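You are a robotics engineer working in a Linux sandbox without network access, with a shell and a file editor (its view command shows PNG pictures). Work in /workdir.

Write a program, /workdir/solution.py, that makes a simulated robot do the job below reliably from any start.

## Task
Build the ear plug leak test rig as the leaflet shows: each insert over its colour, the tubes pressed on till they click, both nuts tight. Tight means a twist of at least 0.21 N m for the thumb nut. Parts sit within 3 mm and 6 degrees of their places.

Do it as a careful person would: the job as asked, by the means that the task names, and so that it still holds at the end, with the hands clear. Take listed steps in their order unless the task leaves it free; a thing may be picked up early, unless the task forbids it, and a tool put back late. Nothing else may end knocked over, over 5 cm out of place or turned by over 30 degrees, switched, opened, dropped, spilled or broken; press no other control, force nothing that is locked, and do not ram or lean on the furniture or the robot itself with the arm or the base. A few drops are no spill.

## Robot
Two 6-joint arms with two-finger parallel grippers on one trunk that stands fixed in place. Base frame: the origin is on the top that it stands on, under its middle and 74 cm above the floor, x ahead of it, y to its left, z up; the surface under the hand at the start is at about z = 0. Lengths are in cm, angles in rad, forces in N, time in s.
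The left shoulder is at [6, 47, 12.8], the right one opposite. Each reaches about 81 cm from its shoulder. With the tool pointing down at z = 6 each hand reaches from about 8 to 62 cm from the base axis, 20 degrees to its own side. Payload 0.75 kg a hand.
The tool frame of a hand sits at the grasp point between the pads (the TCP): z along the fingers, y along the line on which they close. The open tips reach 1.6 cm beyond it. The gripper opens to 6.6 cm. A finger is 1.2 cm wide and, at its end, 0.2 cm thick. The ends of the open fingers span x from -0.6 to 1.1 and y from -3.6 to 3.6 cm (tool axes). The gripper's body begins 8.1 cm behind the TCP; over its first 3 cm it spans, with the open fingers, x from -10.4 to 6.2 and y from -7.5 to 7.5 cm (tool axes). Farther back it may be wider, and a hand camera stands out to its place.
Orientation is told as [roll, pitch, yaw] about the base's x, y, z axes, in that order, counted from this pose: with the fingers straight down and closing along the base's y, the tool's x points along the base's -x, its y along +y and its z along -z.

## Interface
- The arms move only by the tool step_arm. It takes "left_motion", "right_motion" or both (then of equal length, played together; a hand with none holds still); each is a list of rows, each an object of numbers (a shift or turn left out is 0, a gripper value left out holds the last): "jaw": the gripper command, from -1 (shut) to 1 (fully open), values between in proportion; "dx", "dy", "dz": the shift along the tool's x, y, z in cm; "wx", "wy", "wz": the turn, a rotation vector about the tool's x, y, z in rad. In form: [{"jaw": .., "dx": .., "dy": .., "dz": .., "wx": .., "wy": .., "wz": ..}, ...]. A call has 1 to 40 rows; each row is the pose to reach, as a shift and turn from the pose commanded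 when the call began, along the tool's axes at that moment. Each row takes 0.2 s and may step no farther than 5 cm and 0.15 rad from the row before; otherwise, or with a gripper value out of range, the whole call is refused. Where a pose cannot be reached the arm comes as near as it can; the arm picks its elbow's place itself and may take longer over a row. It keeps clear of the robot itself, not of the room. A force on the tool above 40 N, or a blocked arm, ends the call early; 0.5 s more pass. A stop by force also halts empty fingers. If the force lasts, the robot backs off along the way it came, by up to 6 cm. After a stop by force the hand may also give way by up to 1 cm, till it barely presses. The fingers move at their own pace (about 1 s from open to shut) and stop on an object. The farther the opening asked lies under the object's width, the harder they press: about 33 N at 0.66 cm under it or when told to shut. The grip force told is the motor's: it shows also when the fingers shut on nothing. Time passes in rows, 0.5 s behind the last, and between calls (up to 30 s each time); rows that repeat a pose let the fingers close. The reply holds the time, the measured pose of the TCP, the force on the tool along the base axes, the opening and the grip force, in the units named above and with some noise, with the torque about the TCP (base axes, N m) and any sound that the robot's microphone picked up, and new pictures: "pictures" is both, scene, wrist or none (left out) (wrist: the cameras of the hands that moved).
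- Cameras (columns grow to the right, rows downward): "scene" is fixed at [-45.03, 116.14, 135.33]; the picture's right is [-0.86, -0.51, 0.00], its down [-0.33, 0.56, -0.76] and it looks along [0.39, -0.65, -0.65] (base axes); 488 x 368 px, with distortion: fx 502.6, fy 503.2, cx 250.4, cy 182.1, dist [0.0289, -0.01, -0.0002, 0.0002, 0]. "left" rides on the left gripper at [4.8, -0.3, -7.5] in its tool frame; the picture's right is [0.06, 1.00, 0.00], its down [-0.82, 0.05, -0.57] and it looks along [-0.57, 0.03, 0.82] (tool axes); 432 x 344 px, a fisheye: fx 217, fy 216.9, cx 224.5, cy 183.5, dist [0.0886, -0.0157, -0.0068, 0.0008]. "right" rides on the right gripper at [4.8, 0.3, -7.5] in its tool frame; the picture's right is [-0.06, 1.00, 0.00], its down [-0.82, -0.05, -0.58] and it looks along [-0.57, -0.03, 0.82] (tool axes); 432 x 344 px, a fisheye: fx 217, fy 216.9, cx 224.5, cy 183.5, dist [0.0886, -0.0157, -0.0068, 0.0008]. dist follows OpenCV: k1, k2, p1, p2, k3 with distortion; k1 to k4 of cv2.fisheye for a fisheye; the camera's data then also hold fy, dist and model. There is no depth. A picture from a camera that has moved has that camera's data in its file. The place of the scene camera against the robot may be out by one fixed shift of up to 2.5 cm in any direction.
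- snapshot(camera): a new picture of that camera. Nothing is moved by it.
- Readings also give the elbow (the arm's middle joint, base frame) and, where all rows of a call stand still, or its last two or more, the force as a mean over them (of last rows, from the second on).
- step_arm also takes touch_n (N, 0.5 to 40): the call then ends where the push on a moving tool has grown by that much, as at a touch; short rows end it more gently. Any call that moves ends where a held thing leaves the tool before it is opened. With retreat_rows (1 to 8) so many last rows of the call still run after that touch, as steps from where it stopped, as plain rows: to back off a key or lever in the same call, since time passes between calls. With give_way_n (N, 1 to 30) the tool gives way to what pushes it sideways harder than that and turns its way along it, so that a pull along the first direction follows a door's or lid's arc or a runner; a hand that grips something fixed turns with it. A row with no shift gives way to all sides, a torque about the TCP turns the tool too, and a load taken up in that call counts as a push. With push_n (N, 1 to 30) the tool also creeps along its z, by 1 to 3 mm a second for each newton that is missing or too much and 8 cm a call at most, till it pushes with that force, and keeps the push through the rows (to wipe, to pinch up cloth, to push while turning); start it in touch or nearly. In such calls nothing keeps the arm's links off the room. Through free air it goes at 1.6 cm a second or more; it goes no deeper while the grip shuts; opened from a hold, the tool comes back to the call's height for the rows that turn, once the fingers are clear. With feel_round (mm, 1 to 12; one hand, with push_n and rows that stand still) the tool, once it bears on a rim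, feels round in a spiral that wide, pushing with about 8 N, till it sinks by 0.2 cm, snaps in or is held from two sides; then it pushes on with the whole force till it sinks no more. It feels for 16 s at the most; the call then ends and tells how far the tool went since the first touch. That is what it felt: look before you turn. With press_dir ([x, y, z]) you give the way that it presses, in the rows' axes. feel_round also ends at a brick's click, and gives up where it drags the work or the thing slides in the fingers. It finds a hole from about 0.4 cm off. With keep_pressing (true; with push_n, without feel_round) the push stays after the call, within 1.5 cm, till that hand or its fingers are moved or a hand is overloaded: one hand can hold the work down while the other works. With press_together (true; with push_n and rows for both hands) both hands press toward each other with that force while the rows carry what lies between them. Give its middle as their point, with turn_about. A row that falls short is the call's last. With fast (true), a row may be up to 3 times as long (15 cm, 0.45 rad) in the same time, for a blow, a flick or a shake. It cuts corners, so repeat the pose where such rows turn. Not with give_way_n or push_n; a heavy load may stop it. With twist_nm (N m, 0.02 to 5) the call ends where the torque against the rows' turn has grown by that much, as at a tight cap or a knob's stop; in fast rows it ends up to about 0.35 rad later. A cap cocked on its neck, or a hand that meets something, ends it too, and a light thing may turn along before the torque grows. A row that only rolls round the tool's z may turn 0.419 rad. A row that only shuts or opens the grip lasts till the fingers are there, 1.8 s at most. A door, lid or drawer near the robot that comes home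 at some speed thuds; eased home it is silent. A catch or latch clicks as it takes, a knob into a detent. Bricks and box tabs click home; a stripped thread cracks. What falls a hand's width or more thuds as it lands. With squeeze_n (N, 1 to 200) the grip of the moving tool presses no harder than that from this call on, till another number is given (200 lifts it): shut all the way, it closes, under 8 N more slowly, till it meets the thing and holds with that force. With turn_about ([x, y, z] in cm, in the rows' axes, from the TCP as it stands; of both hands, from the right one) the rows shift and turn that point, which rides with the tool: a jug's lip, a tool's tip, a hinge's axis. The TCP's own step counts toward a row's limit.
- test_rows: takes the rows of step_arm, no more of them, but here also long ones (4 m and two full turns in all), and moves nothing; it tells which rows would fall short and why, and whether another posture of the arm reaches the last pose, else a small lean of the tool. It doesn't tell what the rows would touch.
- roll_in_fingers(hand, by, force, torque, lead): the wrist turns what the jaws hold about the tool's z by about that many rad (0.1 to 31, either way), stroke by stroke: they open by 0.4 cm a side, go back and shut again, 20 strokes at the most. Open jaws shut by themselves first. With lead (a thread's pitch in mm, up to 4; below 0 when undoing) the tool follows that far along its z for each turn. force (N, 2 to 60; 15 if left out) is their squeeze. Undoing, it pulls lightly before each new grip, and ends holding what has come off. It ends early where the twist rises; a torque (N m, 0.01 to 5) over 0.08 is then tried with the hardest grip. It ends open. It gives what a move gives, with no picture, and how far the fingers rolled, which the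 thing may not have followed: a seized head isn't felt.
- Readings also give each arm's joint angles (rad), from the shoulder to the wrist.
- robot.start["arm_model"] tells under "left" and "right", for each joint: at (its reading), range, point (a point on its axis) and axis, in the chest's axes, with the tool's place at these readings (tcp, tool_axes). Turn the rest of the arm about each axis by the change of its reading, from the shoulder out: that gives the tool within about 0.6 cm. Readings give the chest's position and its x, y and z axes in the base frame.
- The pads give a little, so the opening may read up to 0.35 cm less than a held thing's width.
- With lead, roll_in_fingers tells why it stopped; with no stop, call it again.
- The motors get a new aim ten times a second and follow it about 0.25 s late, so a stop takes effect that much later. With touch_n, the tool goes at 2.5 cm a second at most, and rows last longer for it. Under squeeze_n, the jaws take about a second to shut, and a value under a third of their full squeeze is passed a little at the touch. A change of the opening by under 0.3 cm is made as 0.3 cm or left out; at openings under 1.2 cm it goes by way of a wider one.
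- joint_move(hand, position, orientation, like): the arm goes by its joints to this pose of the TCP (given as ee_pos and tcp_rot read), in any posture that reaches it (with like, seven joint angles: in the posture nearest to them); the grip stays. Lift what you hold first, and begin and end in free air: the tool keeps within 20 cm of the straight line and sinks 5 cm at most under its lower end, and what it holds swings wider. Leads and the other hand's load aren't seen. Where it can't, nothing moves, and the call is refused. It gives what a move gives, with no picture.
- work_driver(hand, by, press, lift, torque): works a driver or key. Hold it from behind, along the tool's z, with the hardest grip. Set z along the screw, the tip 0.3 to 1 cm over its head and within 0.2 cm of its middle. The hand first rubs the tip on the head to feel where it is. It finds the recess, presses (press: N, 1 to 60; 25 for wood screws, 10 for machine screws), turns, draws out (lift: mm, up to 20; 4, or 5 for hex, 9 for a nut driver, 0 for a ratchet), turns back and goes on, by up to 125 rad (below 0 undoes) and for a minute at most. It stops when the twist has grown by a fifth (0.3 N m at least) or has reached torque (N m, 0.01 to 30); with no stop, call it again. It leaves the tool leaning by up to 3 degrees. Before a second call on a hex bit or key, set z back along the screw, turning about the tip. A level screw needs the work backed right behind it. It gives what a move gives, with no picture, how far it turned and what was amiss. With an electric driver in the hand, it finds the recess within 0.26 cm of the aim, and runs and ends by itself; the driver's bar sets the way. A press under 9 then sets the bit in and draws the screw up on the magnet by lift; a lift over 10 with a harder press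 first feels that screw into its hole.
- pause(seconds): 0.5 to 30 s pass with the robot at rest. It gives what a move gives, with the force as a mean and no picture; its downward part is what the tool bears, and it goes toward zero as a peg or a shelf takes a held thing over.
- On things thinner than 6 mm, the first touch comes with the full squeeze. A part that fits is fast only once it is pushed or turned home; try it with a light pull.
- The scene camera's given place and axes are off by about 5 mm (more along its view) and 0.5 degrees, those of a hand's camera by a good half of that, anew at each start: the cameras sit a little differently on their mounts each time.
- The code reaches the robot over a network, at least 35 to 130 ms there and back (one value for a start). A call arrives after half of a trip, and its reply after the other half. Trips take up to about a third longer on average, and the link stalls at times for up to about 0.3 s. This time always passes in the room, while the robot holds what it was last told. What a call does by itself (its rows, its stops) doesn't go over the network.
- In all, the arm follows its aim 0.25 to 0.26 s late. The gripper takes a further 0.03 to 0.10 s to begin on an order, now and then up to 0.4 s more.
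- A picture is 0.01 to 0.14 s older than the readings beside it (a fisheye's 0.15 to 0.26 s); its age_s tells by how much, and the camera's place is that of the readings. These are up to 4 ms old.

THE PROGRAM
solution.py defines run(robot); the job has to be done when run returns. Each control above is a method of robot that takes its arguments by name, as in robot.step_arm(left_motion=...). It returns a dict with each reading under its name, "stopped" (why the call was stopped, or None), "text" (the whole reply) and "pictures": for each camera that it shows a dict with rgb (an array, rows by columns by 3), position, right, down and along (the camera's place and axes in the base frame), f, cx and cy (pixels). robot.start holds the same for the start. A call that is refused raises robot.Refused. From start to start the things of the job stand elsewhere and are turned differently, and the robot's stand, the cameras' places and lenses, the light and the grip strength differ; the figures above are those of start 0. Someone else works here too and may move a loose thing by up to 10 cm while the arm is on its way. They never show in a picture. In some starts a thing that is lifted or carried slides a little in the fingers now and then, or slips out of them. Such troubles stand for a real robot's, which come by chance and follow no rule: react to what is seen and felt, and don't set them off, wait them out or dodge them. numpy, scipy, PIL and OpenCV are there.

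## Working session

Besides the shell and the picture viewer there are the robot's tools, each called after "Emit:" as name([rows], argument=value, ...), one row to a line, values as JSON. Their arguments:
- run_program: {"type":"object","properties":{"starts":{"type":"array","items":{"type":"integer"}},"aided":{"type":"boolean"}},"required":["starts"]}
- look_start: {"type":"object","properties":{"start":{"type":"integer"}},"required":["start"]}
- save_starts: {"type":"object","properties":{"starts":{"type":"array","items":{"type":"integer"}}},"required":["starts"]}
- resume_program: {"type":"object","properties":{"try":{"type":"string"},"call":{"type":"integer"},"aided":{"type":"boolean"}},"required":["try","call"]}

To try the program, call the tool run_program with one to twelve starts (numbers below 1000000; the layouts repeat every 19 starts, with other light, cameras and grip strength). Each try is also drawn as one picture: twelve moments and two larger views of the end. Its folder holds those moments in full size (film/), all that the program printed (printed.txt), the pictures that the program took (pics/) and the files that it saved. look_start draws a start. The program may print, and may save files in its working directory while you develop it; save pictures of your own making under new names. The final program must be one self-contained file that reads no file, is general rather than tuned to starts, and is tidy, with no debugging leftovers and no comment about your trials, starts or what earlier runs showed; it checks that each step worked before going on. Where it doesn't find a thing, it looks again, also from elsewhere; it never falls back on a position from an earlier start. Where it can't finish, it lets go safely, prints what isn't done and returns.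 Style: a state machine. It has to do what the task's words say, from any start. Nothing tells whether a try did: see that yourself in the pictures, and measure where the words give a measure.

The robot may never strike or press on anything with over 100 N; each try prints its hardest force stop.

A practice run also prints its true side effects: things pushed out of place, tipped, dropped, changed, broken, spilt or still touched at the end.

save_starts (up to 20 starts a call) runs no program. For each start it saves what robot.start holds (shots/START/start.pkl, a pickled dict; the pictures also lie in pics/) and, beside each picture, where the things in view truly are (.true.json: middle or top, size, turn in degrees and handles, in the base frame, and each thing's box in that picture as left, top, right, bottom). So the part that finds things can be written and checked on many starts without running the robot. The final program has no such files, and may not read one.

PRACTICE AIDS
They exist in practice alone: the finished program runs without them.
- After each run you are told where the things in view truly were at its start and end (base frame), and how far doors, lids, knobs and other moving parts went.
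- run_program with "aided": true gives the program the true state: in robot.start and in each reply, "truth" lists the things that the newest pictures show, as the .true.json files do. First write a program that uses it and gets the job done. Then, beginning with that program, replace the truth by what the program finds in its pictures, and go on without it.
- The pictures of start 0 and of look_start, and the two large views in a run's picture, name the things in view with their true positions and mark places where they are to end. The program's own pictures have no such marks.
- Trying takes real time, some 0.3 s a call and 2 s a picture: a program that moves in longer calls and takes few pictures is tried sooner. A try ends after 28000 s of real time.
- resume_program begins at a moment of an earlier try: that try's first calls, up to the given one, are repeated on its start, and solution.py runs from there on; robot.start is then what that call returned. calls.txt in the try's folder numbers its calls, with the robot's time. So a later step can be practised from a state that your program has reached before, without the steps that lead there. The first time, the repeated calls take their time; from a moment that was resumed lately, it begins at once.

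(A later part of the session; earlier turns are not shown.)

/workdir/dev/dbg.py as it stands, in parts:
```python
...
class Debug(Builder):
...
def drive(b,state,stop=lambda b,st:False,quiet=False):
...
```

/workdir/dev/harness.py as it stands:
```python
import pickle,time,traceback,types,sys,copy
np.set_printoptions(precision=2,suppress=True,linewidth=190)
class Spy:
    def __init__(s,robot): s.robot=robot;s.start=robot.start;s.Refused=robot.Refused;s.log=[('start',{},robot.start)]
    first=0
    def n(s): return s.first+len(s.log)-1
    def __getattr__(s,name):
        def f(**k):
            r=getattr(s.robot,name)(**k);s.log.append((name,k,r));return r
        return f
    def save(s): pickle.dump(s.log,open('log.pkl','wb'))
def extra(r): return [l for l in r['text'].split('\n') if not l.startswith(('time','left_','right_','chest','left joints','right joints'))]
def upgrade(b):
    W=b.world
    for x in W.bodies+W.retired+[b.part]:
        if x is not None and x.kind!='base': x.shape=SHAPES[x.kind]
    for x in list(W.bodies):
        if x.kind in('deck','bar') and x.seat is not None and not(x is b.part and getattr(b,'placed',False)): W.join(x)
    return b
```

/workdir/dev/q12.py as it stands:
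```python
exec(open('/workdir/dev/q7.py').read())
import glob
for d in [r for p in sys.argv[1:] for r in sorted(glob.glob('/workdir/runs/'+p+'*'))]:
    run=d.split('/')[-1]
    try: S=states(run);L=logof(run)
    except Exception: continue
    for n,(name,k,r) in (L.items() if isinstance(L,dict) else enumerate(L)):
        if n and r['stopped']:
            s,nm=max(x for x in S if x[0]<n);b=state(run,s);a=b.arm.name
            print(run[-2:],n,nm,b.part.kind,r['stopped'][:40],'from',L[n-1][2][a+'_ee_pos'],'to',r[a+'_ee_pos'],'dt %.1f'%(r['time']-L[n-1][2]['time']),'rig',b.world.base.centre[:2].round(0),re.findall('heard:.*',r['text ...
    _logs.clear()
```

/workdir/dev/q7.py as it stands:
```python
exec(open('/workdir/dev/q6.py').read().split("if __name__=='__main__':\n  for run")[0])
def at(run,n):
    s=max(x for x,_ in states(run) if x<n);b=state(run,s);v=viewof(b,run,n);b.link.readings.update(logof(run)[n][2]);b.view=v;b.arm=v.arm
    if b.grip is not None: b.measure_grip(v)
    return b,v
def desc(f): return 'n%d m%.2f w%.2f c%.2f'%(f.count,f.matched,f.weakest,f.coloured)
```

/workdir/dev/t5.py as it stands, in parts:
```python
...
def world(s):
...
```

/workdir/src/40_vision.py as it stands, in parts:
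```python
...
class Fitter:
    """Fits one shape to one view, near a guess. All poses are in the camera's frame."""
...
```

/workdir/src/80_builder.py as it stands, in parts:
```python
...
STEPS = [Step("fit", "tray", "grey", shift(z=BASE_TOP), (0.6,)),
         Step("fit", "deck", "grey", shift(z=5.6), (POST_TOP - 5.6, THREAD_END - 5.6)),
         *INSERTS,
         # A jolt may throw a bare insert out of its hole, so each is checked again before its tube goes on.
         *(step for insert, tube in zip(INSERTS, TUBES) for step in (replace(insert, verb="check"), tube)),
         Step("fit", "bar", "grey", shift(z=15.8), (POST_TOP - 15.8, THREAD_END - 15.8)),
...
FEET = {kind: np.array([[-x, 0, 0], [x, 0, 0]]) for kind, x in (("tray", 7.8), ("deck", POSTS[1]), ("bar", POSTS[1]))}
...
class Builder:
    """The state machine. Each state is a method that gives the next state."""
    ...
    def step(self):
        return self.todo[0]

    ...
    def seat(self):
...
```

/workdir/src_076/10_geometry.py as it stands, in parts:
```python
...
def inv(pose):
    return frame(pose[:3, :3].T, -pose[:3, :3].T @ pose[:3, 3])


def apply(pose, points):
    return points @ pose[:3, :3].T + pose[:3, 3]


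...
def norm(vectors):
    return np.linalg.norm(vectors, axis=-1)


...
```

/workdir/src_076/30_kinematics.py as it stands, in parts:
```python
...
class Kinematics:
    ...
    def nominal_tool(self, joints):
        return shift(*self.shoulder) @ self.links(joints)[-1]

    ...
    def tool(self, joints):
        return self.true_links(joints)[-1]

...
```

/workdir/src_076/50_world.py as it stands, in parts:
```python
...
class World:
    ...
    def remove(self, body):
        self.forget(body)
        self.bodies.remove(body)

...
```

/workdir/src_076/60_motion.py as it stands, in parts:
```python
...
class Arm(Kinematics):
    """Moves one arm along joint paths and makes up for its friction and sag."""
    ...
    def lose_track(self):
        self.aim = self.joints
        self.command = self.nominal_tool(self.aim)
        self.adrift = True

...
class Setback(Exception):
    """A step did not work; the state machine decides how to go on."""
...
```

```bash
cd /workdir
cat src/60_motion.py src/70_planning.py
```

```text
# ------------------------------------------------------------------------------------ motion

FULL_OPENING = 6.6
STIFFNESS = np.array([4300, 21000, 42000, 7000, 3700, 1040])  # of each joint's drive, in N cm per rad


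def jaw_for(opening):
    return np.clip(2 * opening / FULL_OPENING - 1, -1, 1)


def friction(joints):
    """Command minus reading for each joint at rest, and by how much more it trails when it moves."""
    reach = rot((0, joints[1], 0))[0] @ UPPER_ARM + FOREARM * np.sin(joints[1] + joints[2])
    shoulder = 0.45 * max(reach, 20) - 1
    return np.array([[0, -3 - shoulder, -6, 0, 0, 0], [3, shoulder, 7, 3, 5, 3]]) * 1e-3


class Arm(Kinematics):
    """Moves one arm along joint paths and makes up for its friction and sag."""

    def __init__(self, name, link):
        super().__init__(name)
        self.link = link
        self.aim = self.joints                       # the readings that the last move was to reach
        self.command = self.nominal_tool(self.aim)   # the pose that the robot was last told
        self.sag = np.zeros((2, 6))                  # what the friction model misses, for each way
        self.lead = np.zeros(6)                      # from -1 to 1: the way each joint is being driven
        self.adrift = True                           # the robot has changed its command by itself

    @property
    def joints(self):
        return self.read_joints(self.link.readings)

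    @property
    def opening(self):
        return self.link.readings[self.name + "_gripper_width"]

    @property
    def squeezing(self):
        return self.link.readings[self.name + "_grasp_force"] > 4

    def command_for(self, joints):
        middle, slack = friction(joints)
        return joints + middle + self.lead * slack + (self.sag * [1 - self.lead, 1 + self.lead]).mean(0)

    def learn(self, gain):
        share = np.array([0.7 - 0.3 * self.lead, 0.7 + 0.3 * self.lead])
        self.sag = np.clip(self.sag + gain * share * (self.aim - self.joints), -0.02, 0.02)

    def send(self, commands, jaw=None, picture=False, **options):
        """Plays one row for each set of joint commands; gives the last reply."""
        for first in range(0, len(commands), 40):
            poses = [self.nominal_tool(joints) for joints in commands[first:first + 40]]
            rows = [dict(zip(("wx", "wy", "wz", "dx", "dy", "dz"), untwist(inv(self.command) @ pose).tolist()))
                    for pose in poses]
            if jaw is not None:
                rows = [dict(row, jaw=float(jaw)) for row in rows]
            if picture and first + 40 >= len(commands):
                options["pictures"] = "wrist"
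            reply = self.link.call("step_arm", **{self.name + "_motion": rows}, **options)
            self.command = poses[-1]
            self.heed(reply)
        return reply

    def heed(self, reply):
        if reply["stopped"] or "out of reach" in reply["text"]:
            self.lose_track()
            raise Setback(f"the arm has stopped ({reply['stopped'] or 'out of reach'})")

    def lose_track(self):
        self.aim = self.joints
        self.command = self.nominal_tool(self.aim)
        self.adrift = True

    def set_joints(self, aim, lead):
        """Tells the robot a nearby pose as an absolute one, which it takes up more exactly than a row."""
        self.aim, self.lead = aim, lead
        joints = self.command_for(aim)
        self.command = self.nominal_tool(joints)
        attitude = Rotation.from_matrix((self.command @ inv(DOWN))[:3, :3]).as_euler("xyz")
        reply = self.link.call("joint_move", hand=self.name, position=self.command[:3, 3].tolist(),
                               orientation=attitude.tolist(), like=np.insert(joints, 2, 0).tolist())
        self.adrift = False
        self.heed(reply)

    def anchor(self):
        if self.adrift:
            self.set_joints(self.joints, np.zeros(6))

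    def nudge(self, pose, learn=True):
        """A move of some millimetres. Joints that are in place stay where their friction holds them."""
        aim = self.path([pose])[0]
        gap = aim - self.joints
        self.set_joints(aim, np.sign(gap) * (abs(gap) > 0.0009))
        if learn:
            self.learn(0.4)

    def follow(self, path, learn=True, **options):
        """Takes the readings through the path, one row for each entry."""
        start = self.joints
        wanted = np.clip(75 * np.diff(np.vstack([start, path]), axis=0) / friction(start)[1], -1, 1)
        ramp = int(3 * abs(wanted[0] - self.lead).max())
        commands = []
        for joints, lead in zip([start] * ramp + list(path), [wanted[0]] * ramp + list(wanted)):
            self.lead = self.lead + np.clip(lead - self.lead, -1 / 3, 1 / 3)
            commands.append(self.command_for(joints))
        self.aim = path[-1]
        self.send(commands, **options)
        if learn:
            self.learn(0.5)

    def pace(self, fine, step, **options):
        """Follows a finely given joint path at step cm a row, easing in and out."""
        poses = [self.nominal_tool(joints) for joints in fine]
        moves = np.array([untwist(inv(a) @ b) for a, b in zip(poses, poses[1:])])
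        way = np.r_[0, np.cumsum(np.maximum(norm(moves[:, 3:]), 32 * norm(moves[:, :3])))]
        for count in itertools.count(1):
            rows = np.arange(count)
            steps = np.minimum(step, np.minimum(0.3 * 2.0 ** rows, 0.12 * 2.0 ** rows[::-1]))
            if steps.sum() >= way[-1]:
                break
        marks = np.cumsum(steps) * way[-1] / steps.sum()
        self.follow(np.array([np.interp(marks, way, column) for column in fine.T]).T, **options)

    def glide(self, waypoints, step=3.0, **options):
        """Goes by the joints through the waypoints, in free air."""
        self.anchor()
        corners = np.vstack([self.joints, waypoints])
        legs = [np.linspace(a, b, 13)[:-1] for a, b in zip(corners, corners[1:])]
        self.pace(np.vstack(legs + [corners[-1]]), step, **options)

    def path(self, poses):
        path = [self.joints_for(pose, margin=-0.02) for pose in poses]
        if any(joints is None for joints in path):
            raise Setback("the way is out of reach")

    def straight(self, pose, step, **options):
        """Takes the tool along a straight line to the pose."""
        start = self.tool(self.joints)
        gap = untwist(inv(start) @ pose)
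        self.pace(self.path([start @ twist(share * gap) for share in np.linspace(0, 1, 21)]), step, **options)

    def winding(self, force):
        """By how much the commands lead the joints when the fingertips push down with the force."""
        links = self.true_links(self.aim)
        wrench = np.r_[np.cross(apply(links[-1], FINGERTIP), (0, 0, -force)), 0, 0, -force]
        return wrench @ self.jacobian(links) / STIFFNESS

    def push(self, pose, before, force):
        """Winds up the joints to push down with the force, and steers the tool back to the upright line through the pose."""
        self.aim = self.path([shift(z=self.tool(self.joints)[2, 3] - pose[2, 3]) @ pose])[0]
        self.lead = np.zeros(6)
        self.learn(0.6)
        self.send([self.command_for(self.aim) + self.winding(now) for now in ((before + force) / 2, force, force)])

    @property
    def spun(self):
        """How far the wrist is turned about the tool's z."""
        return -self.side * self.joints[5]

    @property
    def torque(self):
        """The torque against a turn about the tool's z."""
        return -self.tool(self.joints)[:3, 2] @ self.link.readings[self.name + "_torque"]

    def spin(self, angle, speed):
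        """Turns the wrist alone about the tool's z, by speed rad a row."""
        aims = np.linspace(self.aim, self.aim + (0, 0, 0, 0, 0, -self.side * angle), int(abs(angle) / speed) + 2)[1:]
        self.aim = aims[-1]
        self.send([self.command_for(aim) for aim in aims])

    def rest(self, rows=4, **options):
        """Stands still, with the command in the middle of the friction's range."""
        commands = []
        for _ in range(rows):
            self.lead = self.lead - np.clip(self.lead, -1 / 3, 1 / 3)
            commands.append(self.command_for(self.aim))
        return self.send(commands, **options)

    def set_opening(self, opening, rows=6, squeeze=200):
        self.rest(rows, jaw=jaw_for(opening), squeeze_n=squeeze)

    def let_go(self, width):
        """Stops pressing, then opens a little at a time: a sudden release flicks loose parts away."""
        self.aim = self.joints
        self.rest(5)
        for play in (0.1, 0.5, 0.9):
            self.set_opening(width + play, 4)


class Setback(Exception):
    """A step did not work; the state machine decides how to go on."""


class Link:
    """The connection to the robot, with its latest readings."""

    def __init__(self, robot):
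        self.robot, self.readings = robot, dict(robot.start)
        self.clicked = False

    def call(self, name, **arguments):
        try:
            reply = getattr(self.robot, name)(**arguments)
        except self.robot.Refused as refusal:
            raise Setback(f"the robot refused a call ({refusal})") from refusal
        self.readings.update(reply)
        self.clicked |= bool(re.search(r"heard:.*(snap|click)", reply["text"]))
        return reply


# ---------------------------------------------------------------------------------- planning

FREE_AIR = 1.5  # the clearance that fast moves keep
LIFT = 5.5      # how high a part is lifted off the table
UNSEEN = 3.5    # the height of what may lie on the table unnoticed
SHOVE = 6.0     # how far a part is pushed that no grip reaches
POKER = 0.4     # the opening of the fingers for that


def grip_at(x, z, tilt, back=0.0):
    """The tool in a part's frame, closing along its y, with a point back from the fingertips at (x, z)."""
    return shift(x=x, z=z) @ turn(y=tilt) @ DOWN @ shift(*(0, 0, back) - FINGERTIP)


def make_grips():
    """The ways to hold each part, with a cost for each."""
    grips = {}
    for kind, tips in (("tray", 1.0), ("deck", 0.15), ("bar", 0.15)):
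        grips[kind] = [(abs(tilt) + 0.25 * abs(x), grip_at(x, tips + 0.55 * abs(np.sin(tilt)), tilt))
                       for tilt in np.radians([-40, -30, -20, -14, -7, 0, 10, 20, 30]) for x in (-1.5, -0.75, 0, 0.75, 1.5)]
    grips["insert"] = [(1.5 * abs(tilt), grip_at(0, 1.9 + 0.3 * abs(tilt), tilt, 0.55))
                       for tilt in np.radians([-40, -25, -12, 0, 12, 25, 40])]
    grips["insert"] += [(2.0, grip_at(0, 1.6, tilt, 0.7)) for tilt in np.radians([-100, -80, -60, 60, 80, 100])]
    grips["tube"] = [(cost, grip_at(0, height, np.radians(tilt), 1.25)) for cost, tilt, height in
                     ((0.5, -58, 5), (0.4, -45, 5.5), (0.3, -33, 6), (2.5, 33, 6), (1.3, 45, 5.5), (0.9, 58, 5))]
    grips["tube"] += [(1 + 0.1 * abs(height - 4), grip_at(0, height, tilt, 1.15))
                      for tilt in np.radians([-90, -79, -68, 68, 79, 90]) for height in (1.8, 4.0, 6.2)]
    grips["nut"] = [(0.0, shift(z=0.4 + FINGERTIP[2]) @ DOWN)]
    grips["nut"] += [(1 + abs(tilt), grip_at(0, min(0.75 + 0.4 * abs(tilt), 1.05), tilt, 0.55))
                     for tilt in np.radians([-80, -45, -34, -17, 17, 34, 45, 80])]
    grips["nut"] += [(cost + 1, shift(z=1.5) @ turn(y=np.pi) @ grip) for cost, grip in grips["nut"]]  # hub up
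    return grips


def from_above(tool):
    return tool[2, 2] < -0.45


def open_for(kind):
    return min(WIDTH[kind] + 1.6, FULL_OPENING)


GRIPS = make_grips()
ON_NUT = GRIPS["nut"][:1]
ON_RIM = [(6 * abs(tilt), grip_at(-0.45 * np.sign(tilt), 8.0 + 0.55 * abs(np.sin(tilt)), tilt))
          for tilt in np.radians([0, -8, 8, -16, 16, -24, 24])]
ROUND = [turn(z=angle) for angle in np.arange(24) * np.pi / 12]
SYMMETRIES = {"tray": ROUND[::12], "deck": ROUND[::12], "bar": ROUND[::12], "insert": ROUND, "nut": ROUND,
              "tube": ROUND + [shift(z=8.0) @ turn(y=np.pi) @ spin for spin in ROUND]}


@dataclass
class Station:
    """A place where the tool takes or leaves a part, and the upright way to it from free air."""
    arm: Arm
    grip: np.ndarray      # the tool in the part's frame
    symmetry: np.ndarray  # the turn of the part's frame that the grip is counted in
    height: float
    top: np.ndarray       # the joints at the top of the way
    cost: float

    def tool(self, pose):
        return pose @ self.symmetry @ self.grip


class Space:
    """The distance to the nearest obstacle on a grid, and ways for the arms through it."""

    LOW, HIGH, STEP, CAP = np.array([-24.0, -62.0, -1.0]), np.array([68.0, 62.0, 62.0]), 0.5, 7.0

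    def __init__(self, bodies):
        self.posts = [apply(body.pose, POST_CORES) for body in bodies if body.kind == "base"]  # too thin for the grid
        self.field = np.full(np.rint((self.HIGH - self.LOW) / self.STEP).astype(int), self.CAP, np.float32)
        for body in FIXTURES + bodies:
            extent = apply(body.pose, body.shape.skin)
            first = np.maximum((extent.min(0) - self.CAP - 2 - self.LOW) / self.STEP, 0).astype(int)
            last = np.minimum((extent.max(0) + self.CAP + 2 - self.LOW) / self.STEP, self.field.shape).astype(int)
            window = tuple(slice(a, max(a, b)) for a, b in zip(first, last))
            cells = np.moveaxis(np.mgrid[window], 0, -1)
            gaps = body.shape.distance(apply(inv(body.pose), self.LOW + self.STEP * cells.reshape(-1, 3)))
            self.field[window] = np.minimum(self.field[window], gaps.reshape(cells.shape[:3]))

    def gap(self, points):
        index = np.moveaxis((points - self.LOW) / self.STEP, -1, 0)
        return np.minimum(map_coordinates(self.field, index, order=1, mode="nearest"),
                          np.minimum(self.HIGH[0] - points[..., 0], self.HIGH[1] - abs(points[..., 1])))

    def clearance(self, arm, joints, opening, load=None, over_table=True):
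        """The least gap round the hand, the forearm, the elbow and a load (points in the tool's frame)."""
        links = arm.true_links(joints)
        hand, tips = apply(links[-1], HAND_SKIN), apply(links[-1], fingers(opening).reshape(-1, 3))
        forearm = np.linspace(links[2, :3, 3], links[3, :3, 3], 8)
        low = np.vstack([hand, tips] + ([] if load is None else [apply(links[-1], load)]))
        table = low[:, 2].min() - UNSEEN if over_table else hand[:, 2].min()
        wall = self.HIGH[1] - abs(apply(links[1], UPPER_ARM * (0, 0, 1))[1]) - 8.0
        posts = [norm(np.maximum(abs(apply(inv(links[-1]), cores)[:, None] - HAND_MIDDLES) - HAND_HALVES, 0)).min() - 0.45
                 for cores in self.posts]
        return min(self.gap(low).min(), np.minimum(self.gap(forearm), forearm[:, 2]).min() - 3.2, table, wall, *posts)

    def way_out(self, points):
        """A small level shift that frees a part from what it lies against."""
        shifts = np.vstack([np.zeros(3), ring(0.7, 12), ring(1.4, 12)])
        gaps = self.gap(points + shifts[:, None]).min(1)
        return shifts[np.argmax(np.minimum(gaps, 1.2) - 0.2 * norm(shifts))]

    def way_up(self, arm, tool, opening, load=None, rise=LIFT, least=0.3):
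        """The upright way from the tool's pose into free air, rise high at least: (height, joints, cost), or None."""
        tightest, strain = self.CAP, 0
        for height in np.r_[0, np.arange(1.0, rise, 1.5), np.arange(rise, 24, 1.5)]:
            joints = arm.joints_for(shift(z=height) @ tool)
            if joints is None:
                return None
            tightest = min(tightest, self.clearance(arm, joints, opening, over_table=False))
            if tightest < least:
                return None
            strain = max(strain, 0.75 - joints[2], 0.5 - joints[4], (abs(joints[[3, 5]]) - (1.3, 2.5)).max())
            if height >= rise and self.clearance(arm, joints, opening, load) >= FREE_AIR:
                cost = 1.0 / min(tightest, 2.5) + 2 * strain + 0.02 * height + 0.1 * abs(joints[5]) + 0.1 * abs(joints[3])
                return height, joints, cost
        return None

    def station(self, arm, kind, pose, grip, symmetry, rise, least=0.3, carried=True):
        """The station for this grip on a part at the pose, or None."""
        tool, opening = pose @ symmetry @ grip, open_for(kind)
        level = abs(tool[2, 1]) < (0.5 if SHAPES[kind].boxes else 0.135)
        if not (level and from_above(tool)) or apply(tool, fingers(opening))[..., 2].min() < -0.2:
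            return None
        load = apply(inv(symmetry @ grip), SHAPES[kind].skin) if carried else None
        way = self.way_up(arm, tool, opening, load, rise, least)
        return way and Station(arm, grip, symmetry, *way)

    def best_station(self, arm, kind, pose, grip, rise, **options):
        stations = (self.station(arm, kind, pose, grip, symmetry, rise, **options) for symmetry in SYMMETRIES[kind])
        return min(filter(None, stations), key=lambda station: station.cost, default=None)

    def stations(self, arms, kind, pose, rise, grips, **options):
        """The best station for each arm and grip that has one."""
        found = {}
        for arm, (cost, grip) in itertools.product(arms, grips):
            station = self.best_station(arm, kind, pose, grip, rise, **options)
            if station:
                station.cost += cost / 2
                found[arm, id(grip)] = station
        return found

    def reaches(self, arms, part):
        """Whether some grip takes the part with room to spare."""
        return any(self.station(arm, part.kind, part.pose, grip, symmetry, LIFT, least=0.6)
                   for _, grip in GRIPS[part.kind] for arm in arms for symmetry in SYMMETRIES[part.kind])

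    @staticmethod
    def direct(picks, drops):
        """The cheapest pair of stations with the same arm and grip: (cost, pick, drop)."""
        pairs = [(pick.cost + drops[key].cost, pick, drops[key]) for key, pick in picks.items() if key in drops]
        return min(pairs, key=lambda pair: pair[0], default=(np.inf, None, None))

    def free_spots(self, kind, rests, arms):
        """Poses on the table that are handy for these arms, the roomiest first."""
        spots = []
        for x, y, rest in itertools.product(range(8, 46, 2), range(-30, 31, 2), rests):
            pose = shift(x, y) @ rest
            room = self.gap(apply(pose, SHAPES[kind].skin[::3])).min()
            strain = sum(max(norm(arm.shoulder[:2] - (x, y)) - 42, 0) for arm in arms)
            if room > 1.2:
                spots.append((12 / min(room, 6) + 0.2 * strain + 0.02 * abs(x - 20), pose))
        return [pose for _, pose in sorted(spots, key=lambda spot: spot[0])[:150]]

    def leg(self, kind, stations, pose):
        """The cheapest of the stations together with one of the same grip at the pose: (cost, that station, this one)."""
        return min(((station.cost + other.cost, station, other) for station in stations[:4]
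                    if (other := self.best_station(station.arm, kind, pose, station.grip, LIFT))),
                   key=lambda option: option[0], default=None)

    def relay(self, kind, picks, drops):
        """A spot on the table for the part, as nearly upright as it can be turned, and if possible one from which
        it can go on to the rig: (pick, drop at the spot, its pose there)."""
        def usable(stations, arm):
            return sorted((station for station in stations.values() if station.arm is arm and
                           any(from_above(rests[0] @ symmetry @ station.grip) for symmetry in SYMMETRIES[kind])),
                          key=lambda station: station.cost)

        for rests in resting_poses(kind):
            options = []
            for giver, taker in itertools.product(*[dict.fromkeys(arm for arm, _ in ends) for ends in (picks, drops or picks)]):
                givers, takers, served = usable(picks, giver), usable(drops, taker), 0
                for pose in self.free_spots(kind, rests, [giver, taker]) if givers else []:
                    if served < 6 and (first := self.leg(kind, givers, pose)):
                        second = self.leg(kind, takers, pose)
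                        options.append((first[0] + (second[0] if second else 100), first[1], first[2], pose))
                        served += second is not None or not takers
            if options:
                return min(options, key=lambda option: option[0])[1:]
        raise Setback("there is no spot to set the part down")

    def shove(self, arms, part, with_part):
        """How to push a part into the open, or over if it stands on edge: (arm, joints above, start, shift), or None."""
        skin, ways = apply(part.pose, part.shape.skin), []
        middle = np.r_[part.centre[:2], 0.6 * skin[:, 2].max()]
        for way in ring(1.0, 16):
            room = self.gap(skin + np.outer(np.arange(SHOVE), way)[:, None]).min(1)
            behind = ((middle - skin[abs(np.cross(skin - middle, way)[:, 2]) < 1.2]) @ way).max()
            if room.min() > min(room[0], 0.5) - 0.15:
                strain = min(norm(arm.shoulder - middle - SHOVE * way) for arm in arms)
                ways.append((0.3 * behind + 0.1 * strain - min(room[-1], 4), way, middle - behind * way))
        for _, way, touch in sorted(ways, key=lambda option: option[0]):
            options = []
            for arm, yaw, pitch, gap in itertools.product(arms, np.arange(12) * np.pi / 6, (-0.5, 0, 0.5), (1.3, 2.8)):
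                start = pointing_down(touch - gap * way, yaw, pitch) @ shift(*-FINGERTIP)
                if (down := with_part.way_up(arm, start, POKER)) and all(
                        self.way_up(arm, shift(*way * far) @ start, POKER) for far in (2, 4, SHOVE + gap - 1)):
                    options.append((down[2], arm, down[1], start, way * (SHOVE + gap - 1)))
            if options:
                return min(options, key=lambda option: option[0])[1:]
        return None

    def headroom(self, arm, opening, load):
        """How far the hand has to rise to be in free air, or else to have the most room."""
        tool, best, most = arm.tool(arm.joints), 0, -np.inf
        for height in range(24):
            joints = arm.joints_for(shift(z=height) @ tool, margin=0)
            if joints is None or most >= FREE_AIR:
                break
            if (room := self.clearance(arm, joints, opening, load)) > most:
                best, most = height, room
        return best

    def lookouts(self, arm, target, load, lowest):
        """Joints from which the camera has the target in sight, from different sides, the easiest first."""
        found, bearing = [], (0, -0.2, 1) if load is None else (0.7, -0.45, 1)  # clear of the fingers and the load
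        for yaw in np.arange(12) * np.pi / 6:
            for rise, pitch in ((0, -0.25), (6, -0.25), (0, 0.15), (6, 0.15), (12, -0.1), (9, 0.4)):
                tool = pointing_down((0, 0, 0), yaw, pitch)
                camera = tool @ arm.mount()
                ray = camera[:3, :3] @ bearing
                eye = target - ray * (lowest + rise - target[2]) / -ray[2]
                joints = arm.joints_for(shift(*eye - camera[:3, 3]) @ tool, margin=0.15)
                if (joints is not None and self.gap(np.linspace(target, eye, 16)[4:]).min() > 0.5
                        and self.clearance(arm, joints, FULL_OPENING, load) > FREE_AIR + 1):
                    found.append((0.1 * rise + abs(joints - arm.joints) @ (1, 1, 1, 0.5, 0.5, 0.3), joints))
                    break
        return sorted(found, key=lambda lookout: lookout[0])

    def passable(self, arm, start, goal, opening, load, margin):
        reach = abs(goal - start) @ (60, 60, 50, 25, 27, 13) + 1e-6
        share = 0.0
        while share < 1:
            spare = self.clearance(arm, start + share * (goal - start), opening, load) - margin
            if spare < 0:
                return False
            share += (1.5 * spare + 1.0) / reach
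        return True

    def route(self, arm, start, goal, opening, load=None):
        """Joint waypoints from start to goal, by a road map whose legs are checked as they are needed."""
        rooms = [self.clearance(arm, joints, opening, load) for joints in (start, goal)]
        ends = [min(FREE_AIR - 0.2, 0.8 * room - 0.1, room - 0.1) for room in rooms]
        nodes, rng, checked = [start, goal], np.random.default_rng(0), {}
        for size in (2, 30, 90):
            for _ in range(40 * size):
                if len(nodes) >= size:
                    break
                share = rng.choice([0, 1, rng.random()])
                near = arm.tool(start + share * (goal - start) + rng.normal(size=6) * 0.004 * size * rng.random())
                offset = rng.normal(size=3) * (0.2 * size * rng.random(), 0.2 * size * rng.random(), 0)
                joints = arm.joints_for(shift(*offset + (0, 0, rng.uniform(0, max(28 - near[2, 3], 3)))) @ near)
                if joints is not None and self.clearance(arm, joints, opening, load) > FREE_AIR + 0.5:
                    nodes.append(joints)
            scaled = np.array(nodes) * (45, 45, 35, 15, 15, 6)
            lengths = norm(scaled[:, None] - scaled) + 3.0
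            while True:
                for leg, free in checked.items():
                    lengths[leg] = lengths[leg[::-1]] = lengths[leg] if free else np.inf
                before = dijkstra(lengths, indices=1, return_predecessors=True)[1]
                if before[0] < 0:
                    break
                way = [0]
                while way[-1] != 1:
                    way.append(before[way[-1]])
                for a, b in zip(way, way[1:]):
                    if (a, b) not in checked:
                        margin = min([FREE_AIR] + [ends[k] for k in (a, b) if k < 2])
                        checked[a, b] = self.passable(arm, nodes[a], nodes[b], opening, load, margin)
                    if not checked[a, b]:
                        break
                else:
                    return [nodes[k] for k in way[1:]]
        raise Setback("there is no free way for the arm")
```

```bash
cd /workdir && for p in 047 053 060 071 072 076; do timeout 250 python dev/q12.py $p 2>&1 | grep -i "held" | sed "s/^/$p /; s/stopped in row [0-9]* ([a-z]* hand): the held//" | cut -c1-150; done
```

```text
047 50 427 carry nut   from [7.53, 6.83, 7.48] to [19.57, 7.83, 18.42] dt 4.3 rig [28.  3.] ['heard: thud']
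047 51 412 arrive bar  from [17.57, -3.04, 23.11] to [31.95, -2.75, 23.52] dt 4.1 rig [33. -2.] []
047 54 393 grasp bar  from [35.79, -28.28, 2.04] to [35.78, -28.42, 7.25] dt 3.3 rig [32. -1.] []
047 56 107 seat deck  t from [22.19, 8.42, 6.82] to [22.17, 8.41, 6.03] dt 2.3 rig [33. -9.] []
047 56 454 carry bar  from [37.05, -31.69, 7.23] to [33.84, -23.44, 21.42] dt 3.9 rig [33. -7.] ['heard: thud']
047 59 90 grasp deck  t from [31.44, 19.45, 1.98] to [31.37, 19.64, 5.72] dt 2.8 rig [28. -4.] []
060 87 54 seat tray   from [27.55, -0.92, 14.77] to [27.6, -1.09, 12.91] dt 2.7 rig [27. -1.] ['heard: thud']
071 07 427 grasp nut   from [7.62, 6.88, 2.39] to [7.59, 6.86, 7.79] dt 3.3 rig [28.  3.] []
072 12 163 arrive deck   from [34.91, 4.88, 23.31] to [27.73, -1.99, 23.78] dt 3.7 rig [28. -1.] []
072 20 112 grasp deck   from [13.34, -6.22, 1.86] to [13.25, -6.17, 6.25] dt 2.8 rig [ 34. -14.] []
076 19 597 grasp nut   from [23.43, 19.0, 2.07] to [23.57, 19.0, 6.8] dt 2.9 rig [28. -2.] []
076 32 647 grasp nut   from [12.35, 3.57, 2.22] to [12.43, 3.59, 6.57] dt 2.8 rig [32. -6.] []
076 33 460 grasp bar  from [41.32, -35.47, 1.81] to [41.29, -35.56, 6.45] dt 3.0 rig [32. -1.] []
076 33 526 grasp nut   from [29.21, 24.37, 1.98] to [29.44, 24.59, 7.05] dt 3.2 rig [32. -1.] []
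076 33 653 grasp nut   from [13.18, 16.7, 1.62] to [13.19, 16.83, 5.71] dt 2.9 rig [32. -1.] []
```

```bash
cd /workdir && cat dev/x10.py; cat dev/build.py; grep -n "class Spy" -A22 dev/dbg.py dev/*.py | head -40
```

```text
SHARE={'tray':0.5,'deck':0.5,'insert':0.3,'tube':0.35,'bar':0.5,'nut':0.45}
def run(robot):
    b=Debug(robot);rng=np.random.default_rng(int(abs(sum(robot.start['left_force'])*1000+robot.start['right_ee_pos'][0]*7919+robot.start['pictures']['scene']['rgb'].sum()%9973)))
    b.todo=[s for s in STEPS if s.verb!='tighten'];victims={s for s in b.todo if s.verb=='fit' and rng.random()<SHARE[s.kind]};_send=Arm.send
    Debug.run_down=Builder.advance
    def send(arm,commands,jaw=None,picture=False,**o):
        if b.grip is not None and b.todo and b.step in victims and len(commands)>=8 and jaw is None and norm((arm.nominal_tool(commands[0])-arm.nominal_tool(commands[-1]))[:3,3])>4 and rng.random()<0.45:
            k=rng.integers(5,len(commands));victims.remove(b.step)
            _send(arm,commands[:k]);p=(arm.tool(arm.joints)@inv(b.grip))[:3,3]
            _send(arm,[commands[k-1]]*4,jaw=1);_send(arm,[commands[k-1]]*7,jaw=-1);arm.lose_track()
            raise Setback('DROP at %s rig %s'%(p.round(0),apply(inv(b.world.base.pose),p)[:2].round(0)))
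        return _send(arm,commands,jaw,picture,**o)
    Arm.send=send
    drive(b,b.survey,quiet=True)
import sys,glob
src=''.join(open(f).read() for f in sorted(glob.glob('/workdir/src/[0-9]*.py'))).rstrip('\n')+'\n'
if len(sys.argv)>1: src+='\n\n'+open('/workdir/dev/harness.py').read()+''.join(open(f).read() for f in sys.argv[1:])
open('/workdir/solution.py','w').write(src)
print(src.count('\n'),'lines')
dev/harness.py:3:class Spy:
dev/harness.py-4-    def __init__(s,robot): s.robot=robot;s.start=robot.start;s.Refused=robot.Refused;s.log=[('start',{},robot.start)]
dev/harness.py-5-    first=0
dev/harness.py-6-    def n(s): return s.first+len(s.log)-1
dev/harness.py-7-    def __getattr__(s,name):
dev/harness.py-8-        def f(**k):
dev/harness.py-9-            r=getattr(s.robot,name)(**k);s.log.append((name,k,r));return r
dev/harness.py-10-        return f
dev/harness.py-11-    def save(s): pickle.dump(s.log,open('log.pkl','wb'))
dev/harness.py-12-def extra(r): return [l for l in r['text'].split('\n') if not l.startswith(('time','left_','right_','chest','left joints','right joints'))]
dev/harness.py-13-def upgrade(b):
dev/harness.py-14-    W=b.world
dev/harness.py-15-    for x in W.bodies+W.retired+[b.part]:
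dev/harness.py-16-        if x is not None and x.kind!='base': x.shape=SHAPES[x.kind]
dev/harness.py-17-    for x in list(W.bodies):
dev/harness.py-18-        if x.kind in('deck','bar') and x.seat is not None and not(x is b.part and getattr(b,'placed',False)): W.join(x)
dev/harness.py-19-    return b
```

```bash
cd /workdir && cat > dev/x15.py <<'E'
SHARE={'tray':0.5,'deck':0.5,'insert':0.12,'tube':0.1,'bar':0.7,'nut':0.6}
def run(robot):
    b=Debug(robot);rng=np.random.default_rng(int(abs(sum(robot.start['left_force'])*1000+robot.start['right_ee_pos'][0]*7919+robot.start['pictures']['scene']['rgb'].sum()%9973)))
    b.todo=[s for s in STEPS if s.verb!='tighten'];victims={s for s in b.todo if s.verb=='fit' and rng.random()<SHARE[s.kind]};_send=Arm.send
    Debug.run_down=Builder.advance
    def send(arm,commands,jaw=None,picture=False,**o):
        if b.grip is not None and b.spot is None and b.todo and b.step in victims and len(commands)>=6 and jaw is None and norm((arm.nominal_tool(commands[0])-arm.nominal_tool(commands[-1]))[:3,3])>1.5:
            P=np.array([apply(inv(b.world.base.pose),(arm.tool(c)@inv(b.grip))[:3,3]) for c in commands]);m=5 if b.part.kind in FEET else 1.5
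            ok=np.flatnonzero((abs(P[:,0])<11.8+m)&(abs(P[:,1])<5+m)&(P[:,2]>b.step.seat[2,3]+1.5));ok=ok[ok>2]
            if len(ok) and rng.random()<0.6:
                k=rng.choice(ok)+1;victims.remove(b.step)
                _send(arm,commands[:k]);p=(arm.tool(arm.joints)@inv(b.grip))[:3,3]
                _send(arm,[commands[k-1]]*4,jaw=1);_send(arm,[commands[k-1]]*7,jaw=-1);arm.lose_track()
                raise Setback('DROP over rig at %s'%(apply(inv(b.world.base.pose),p).round(0)))
        return _send(arm,commands,jaw,picture,**o)
    Arm.send=send
    drive(b,b.survey,quiet=True,stop=lambda b,st:time.time()-b.t0>4200)
E
python dev/build.py dev/dbg.py dev/x15.py
```

```text
2315 lines
```

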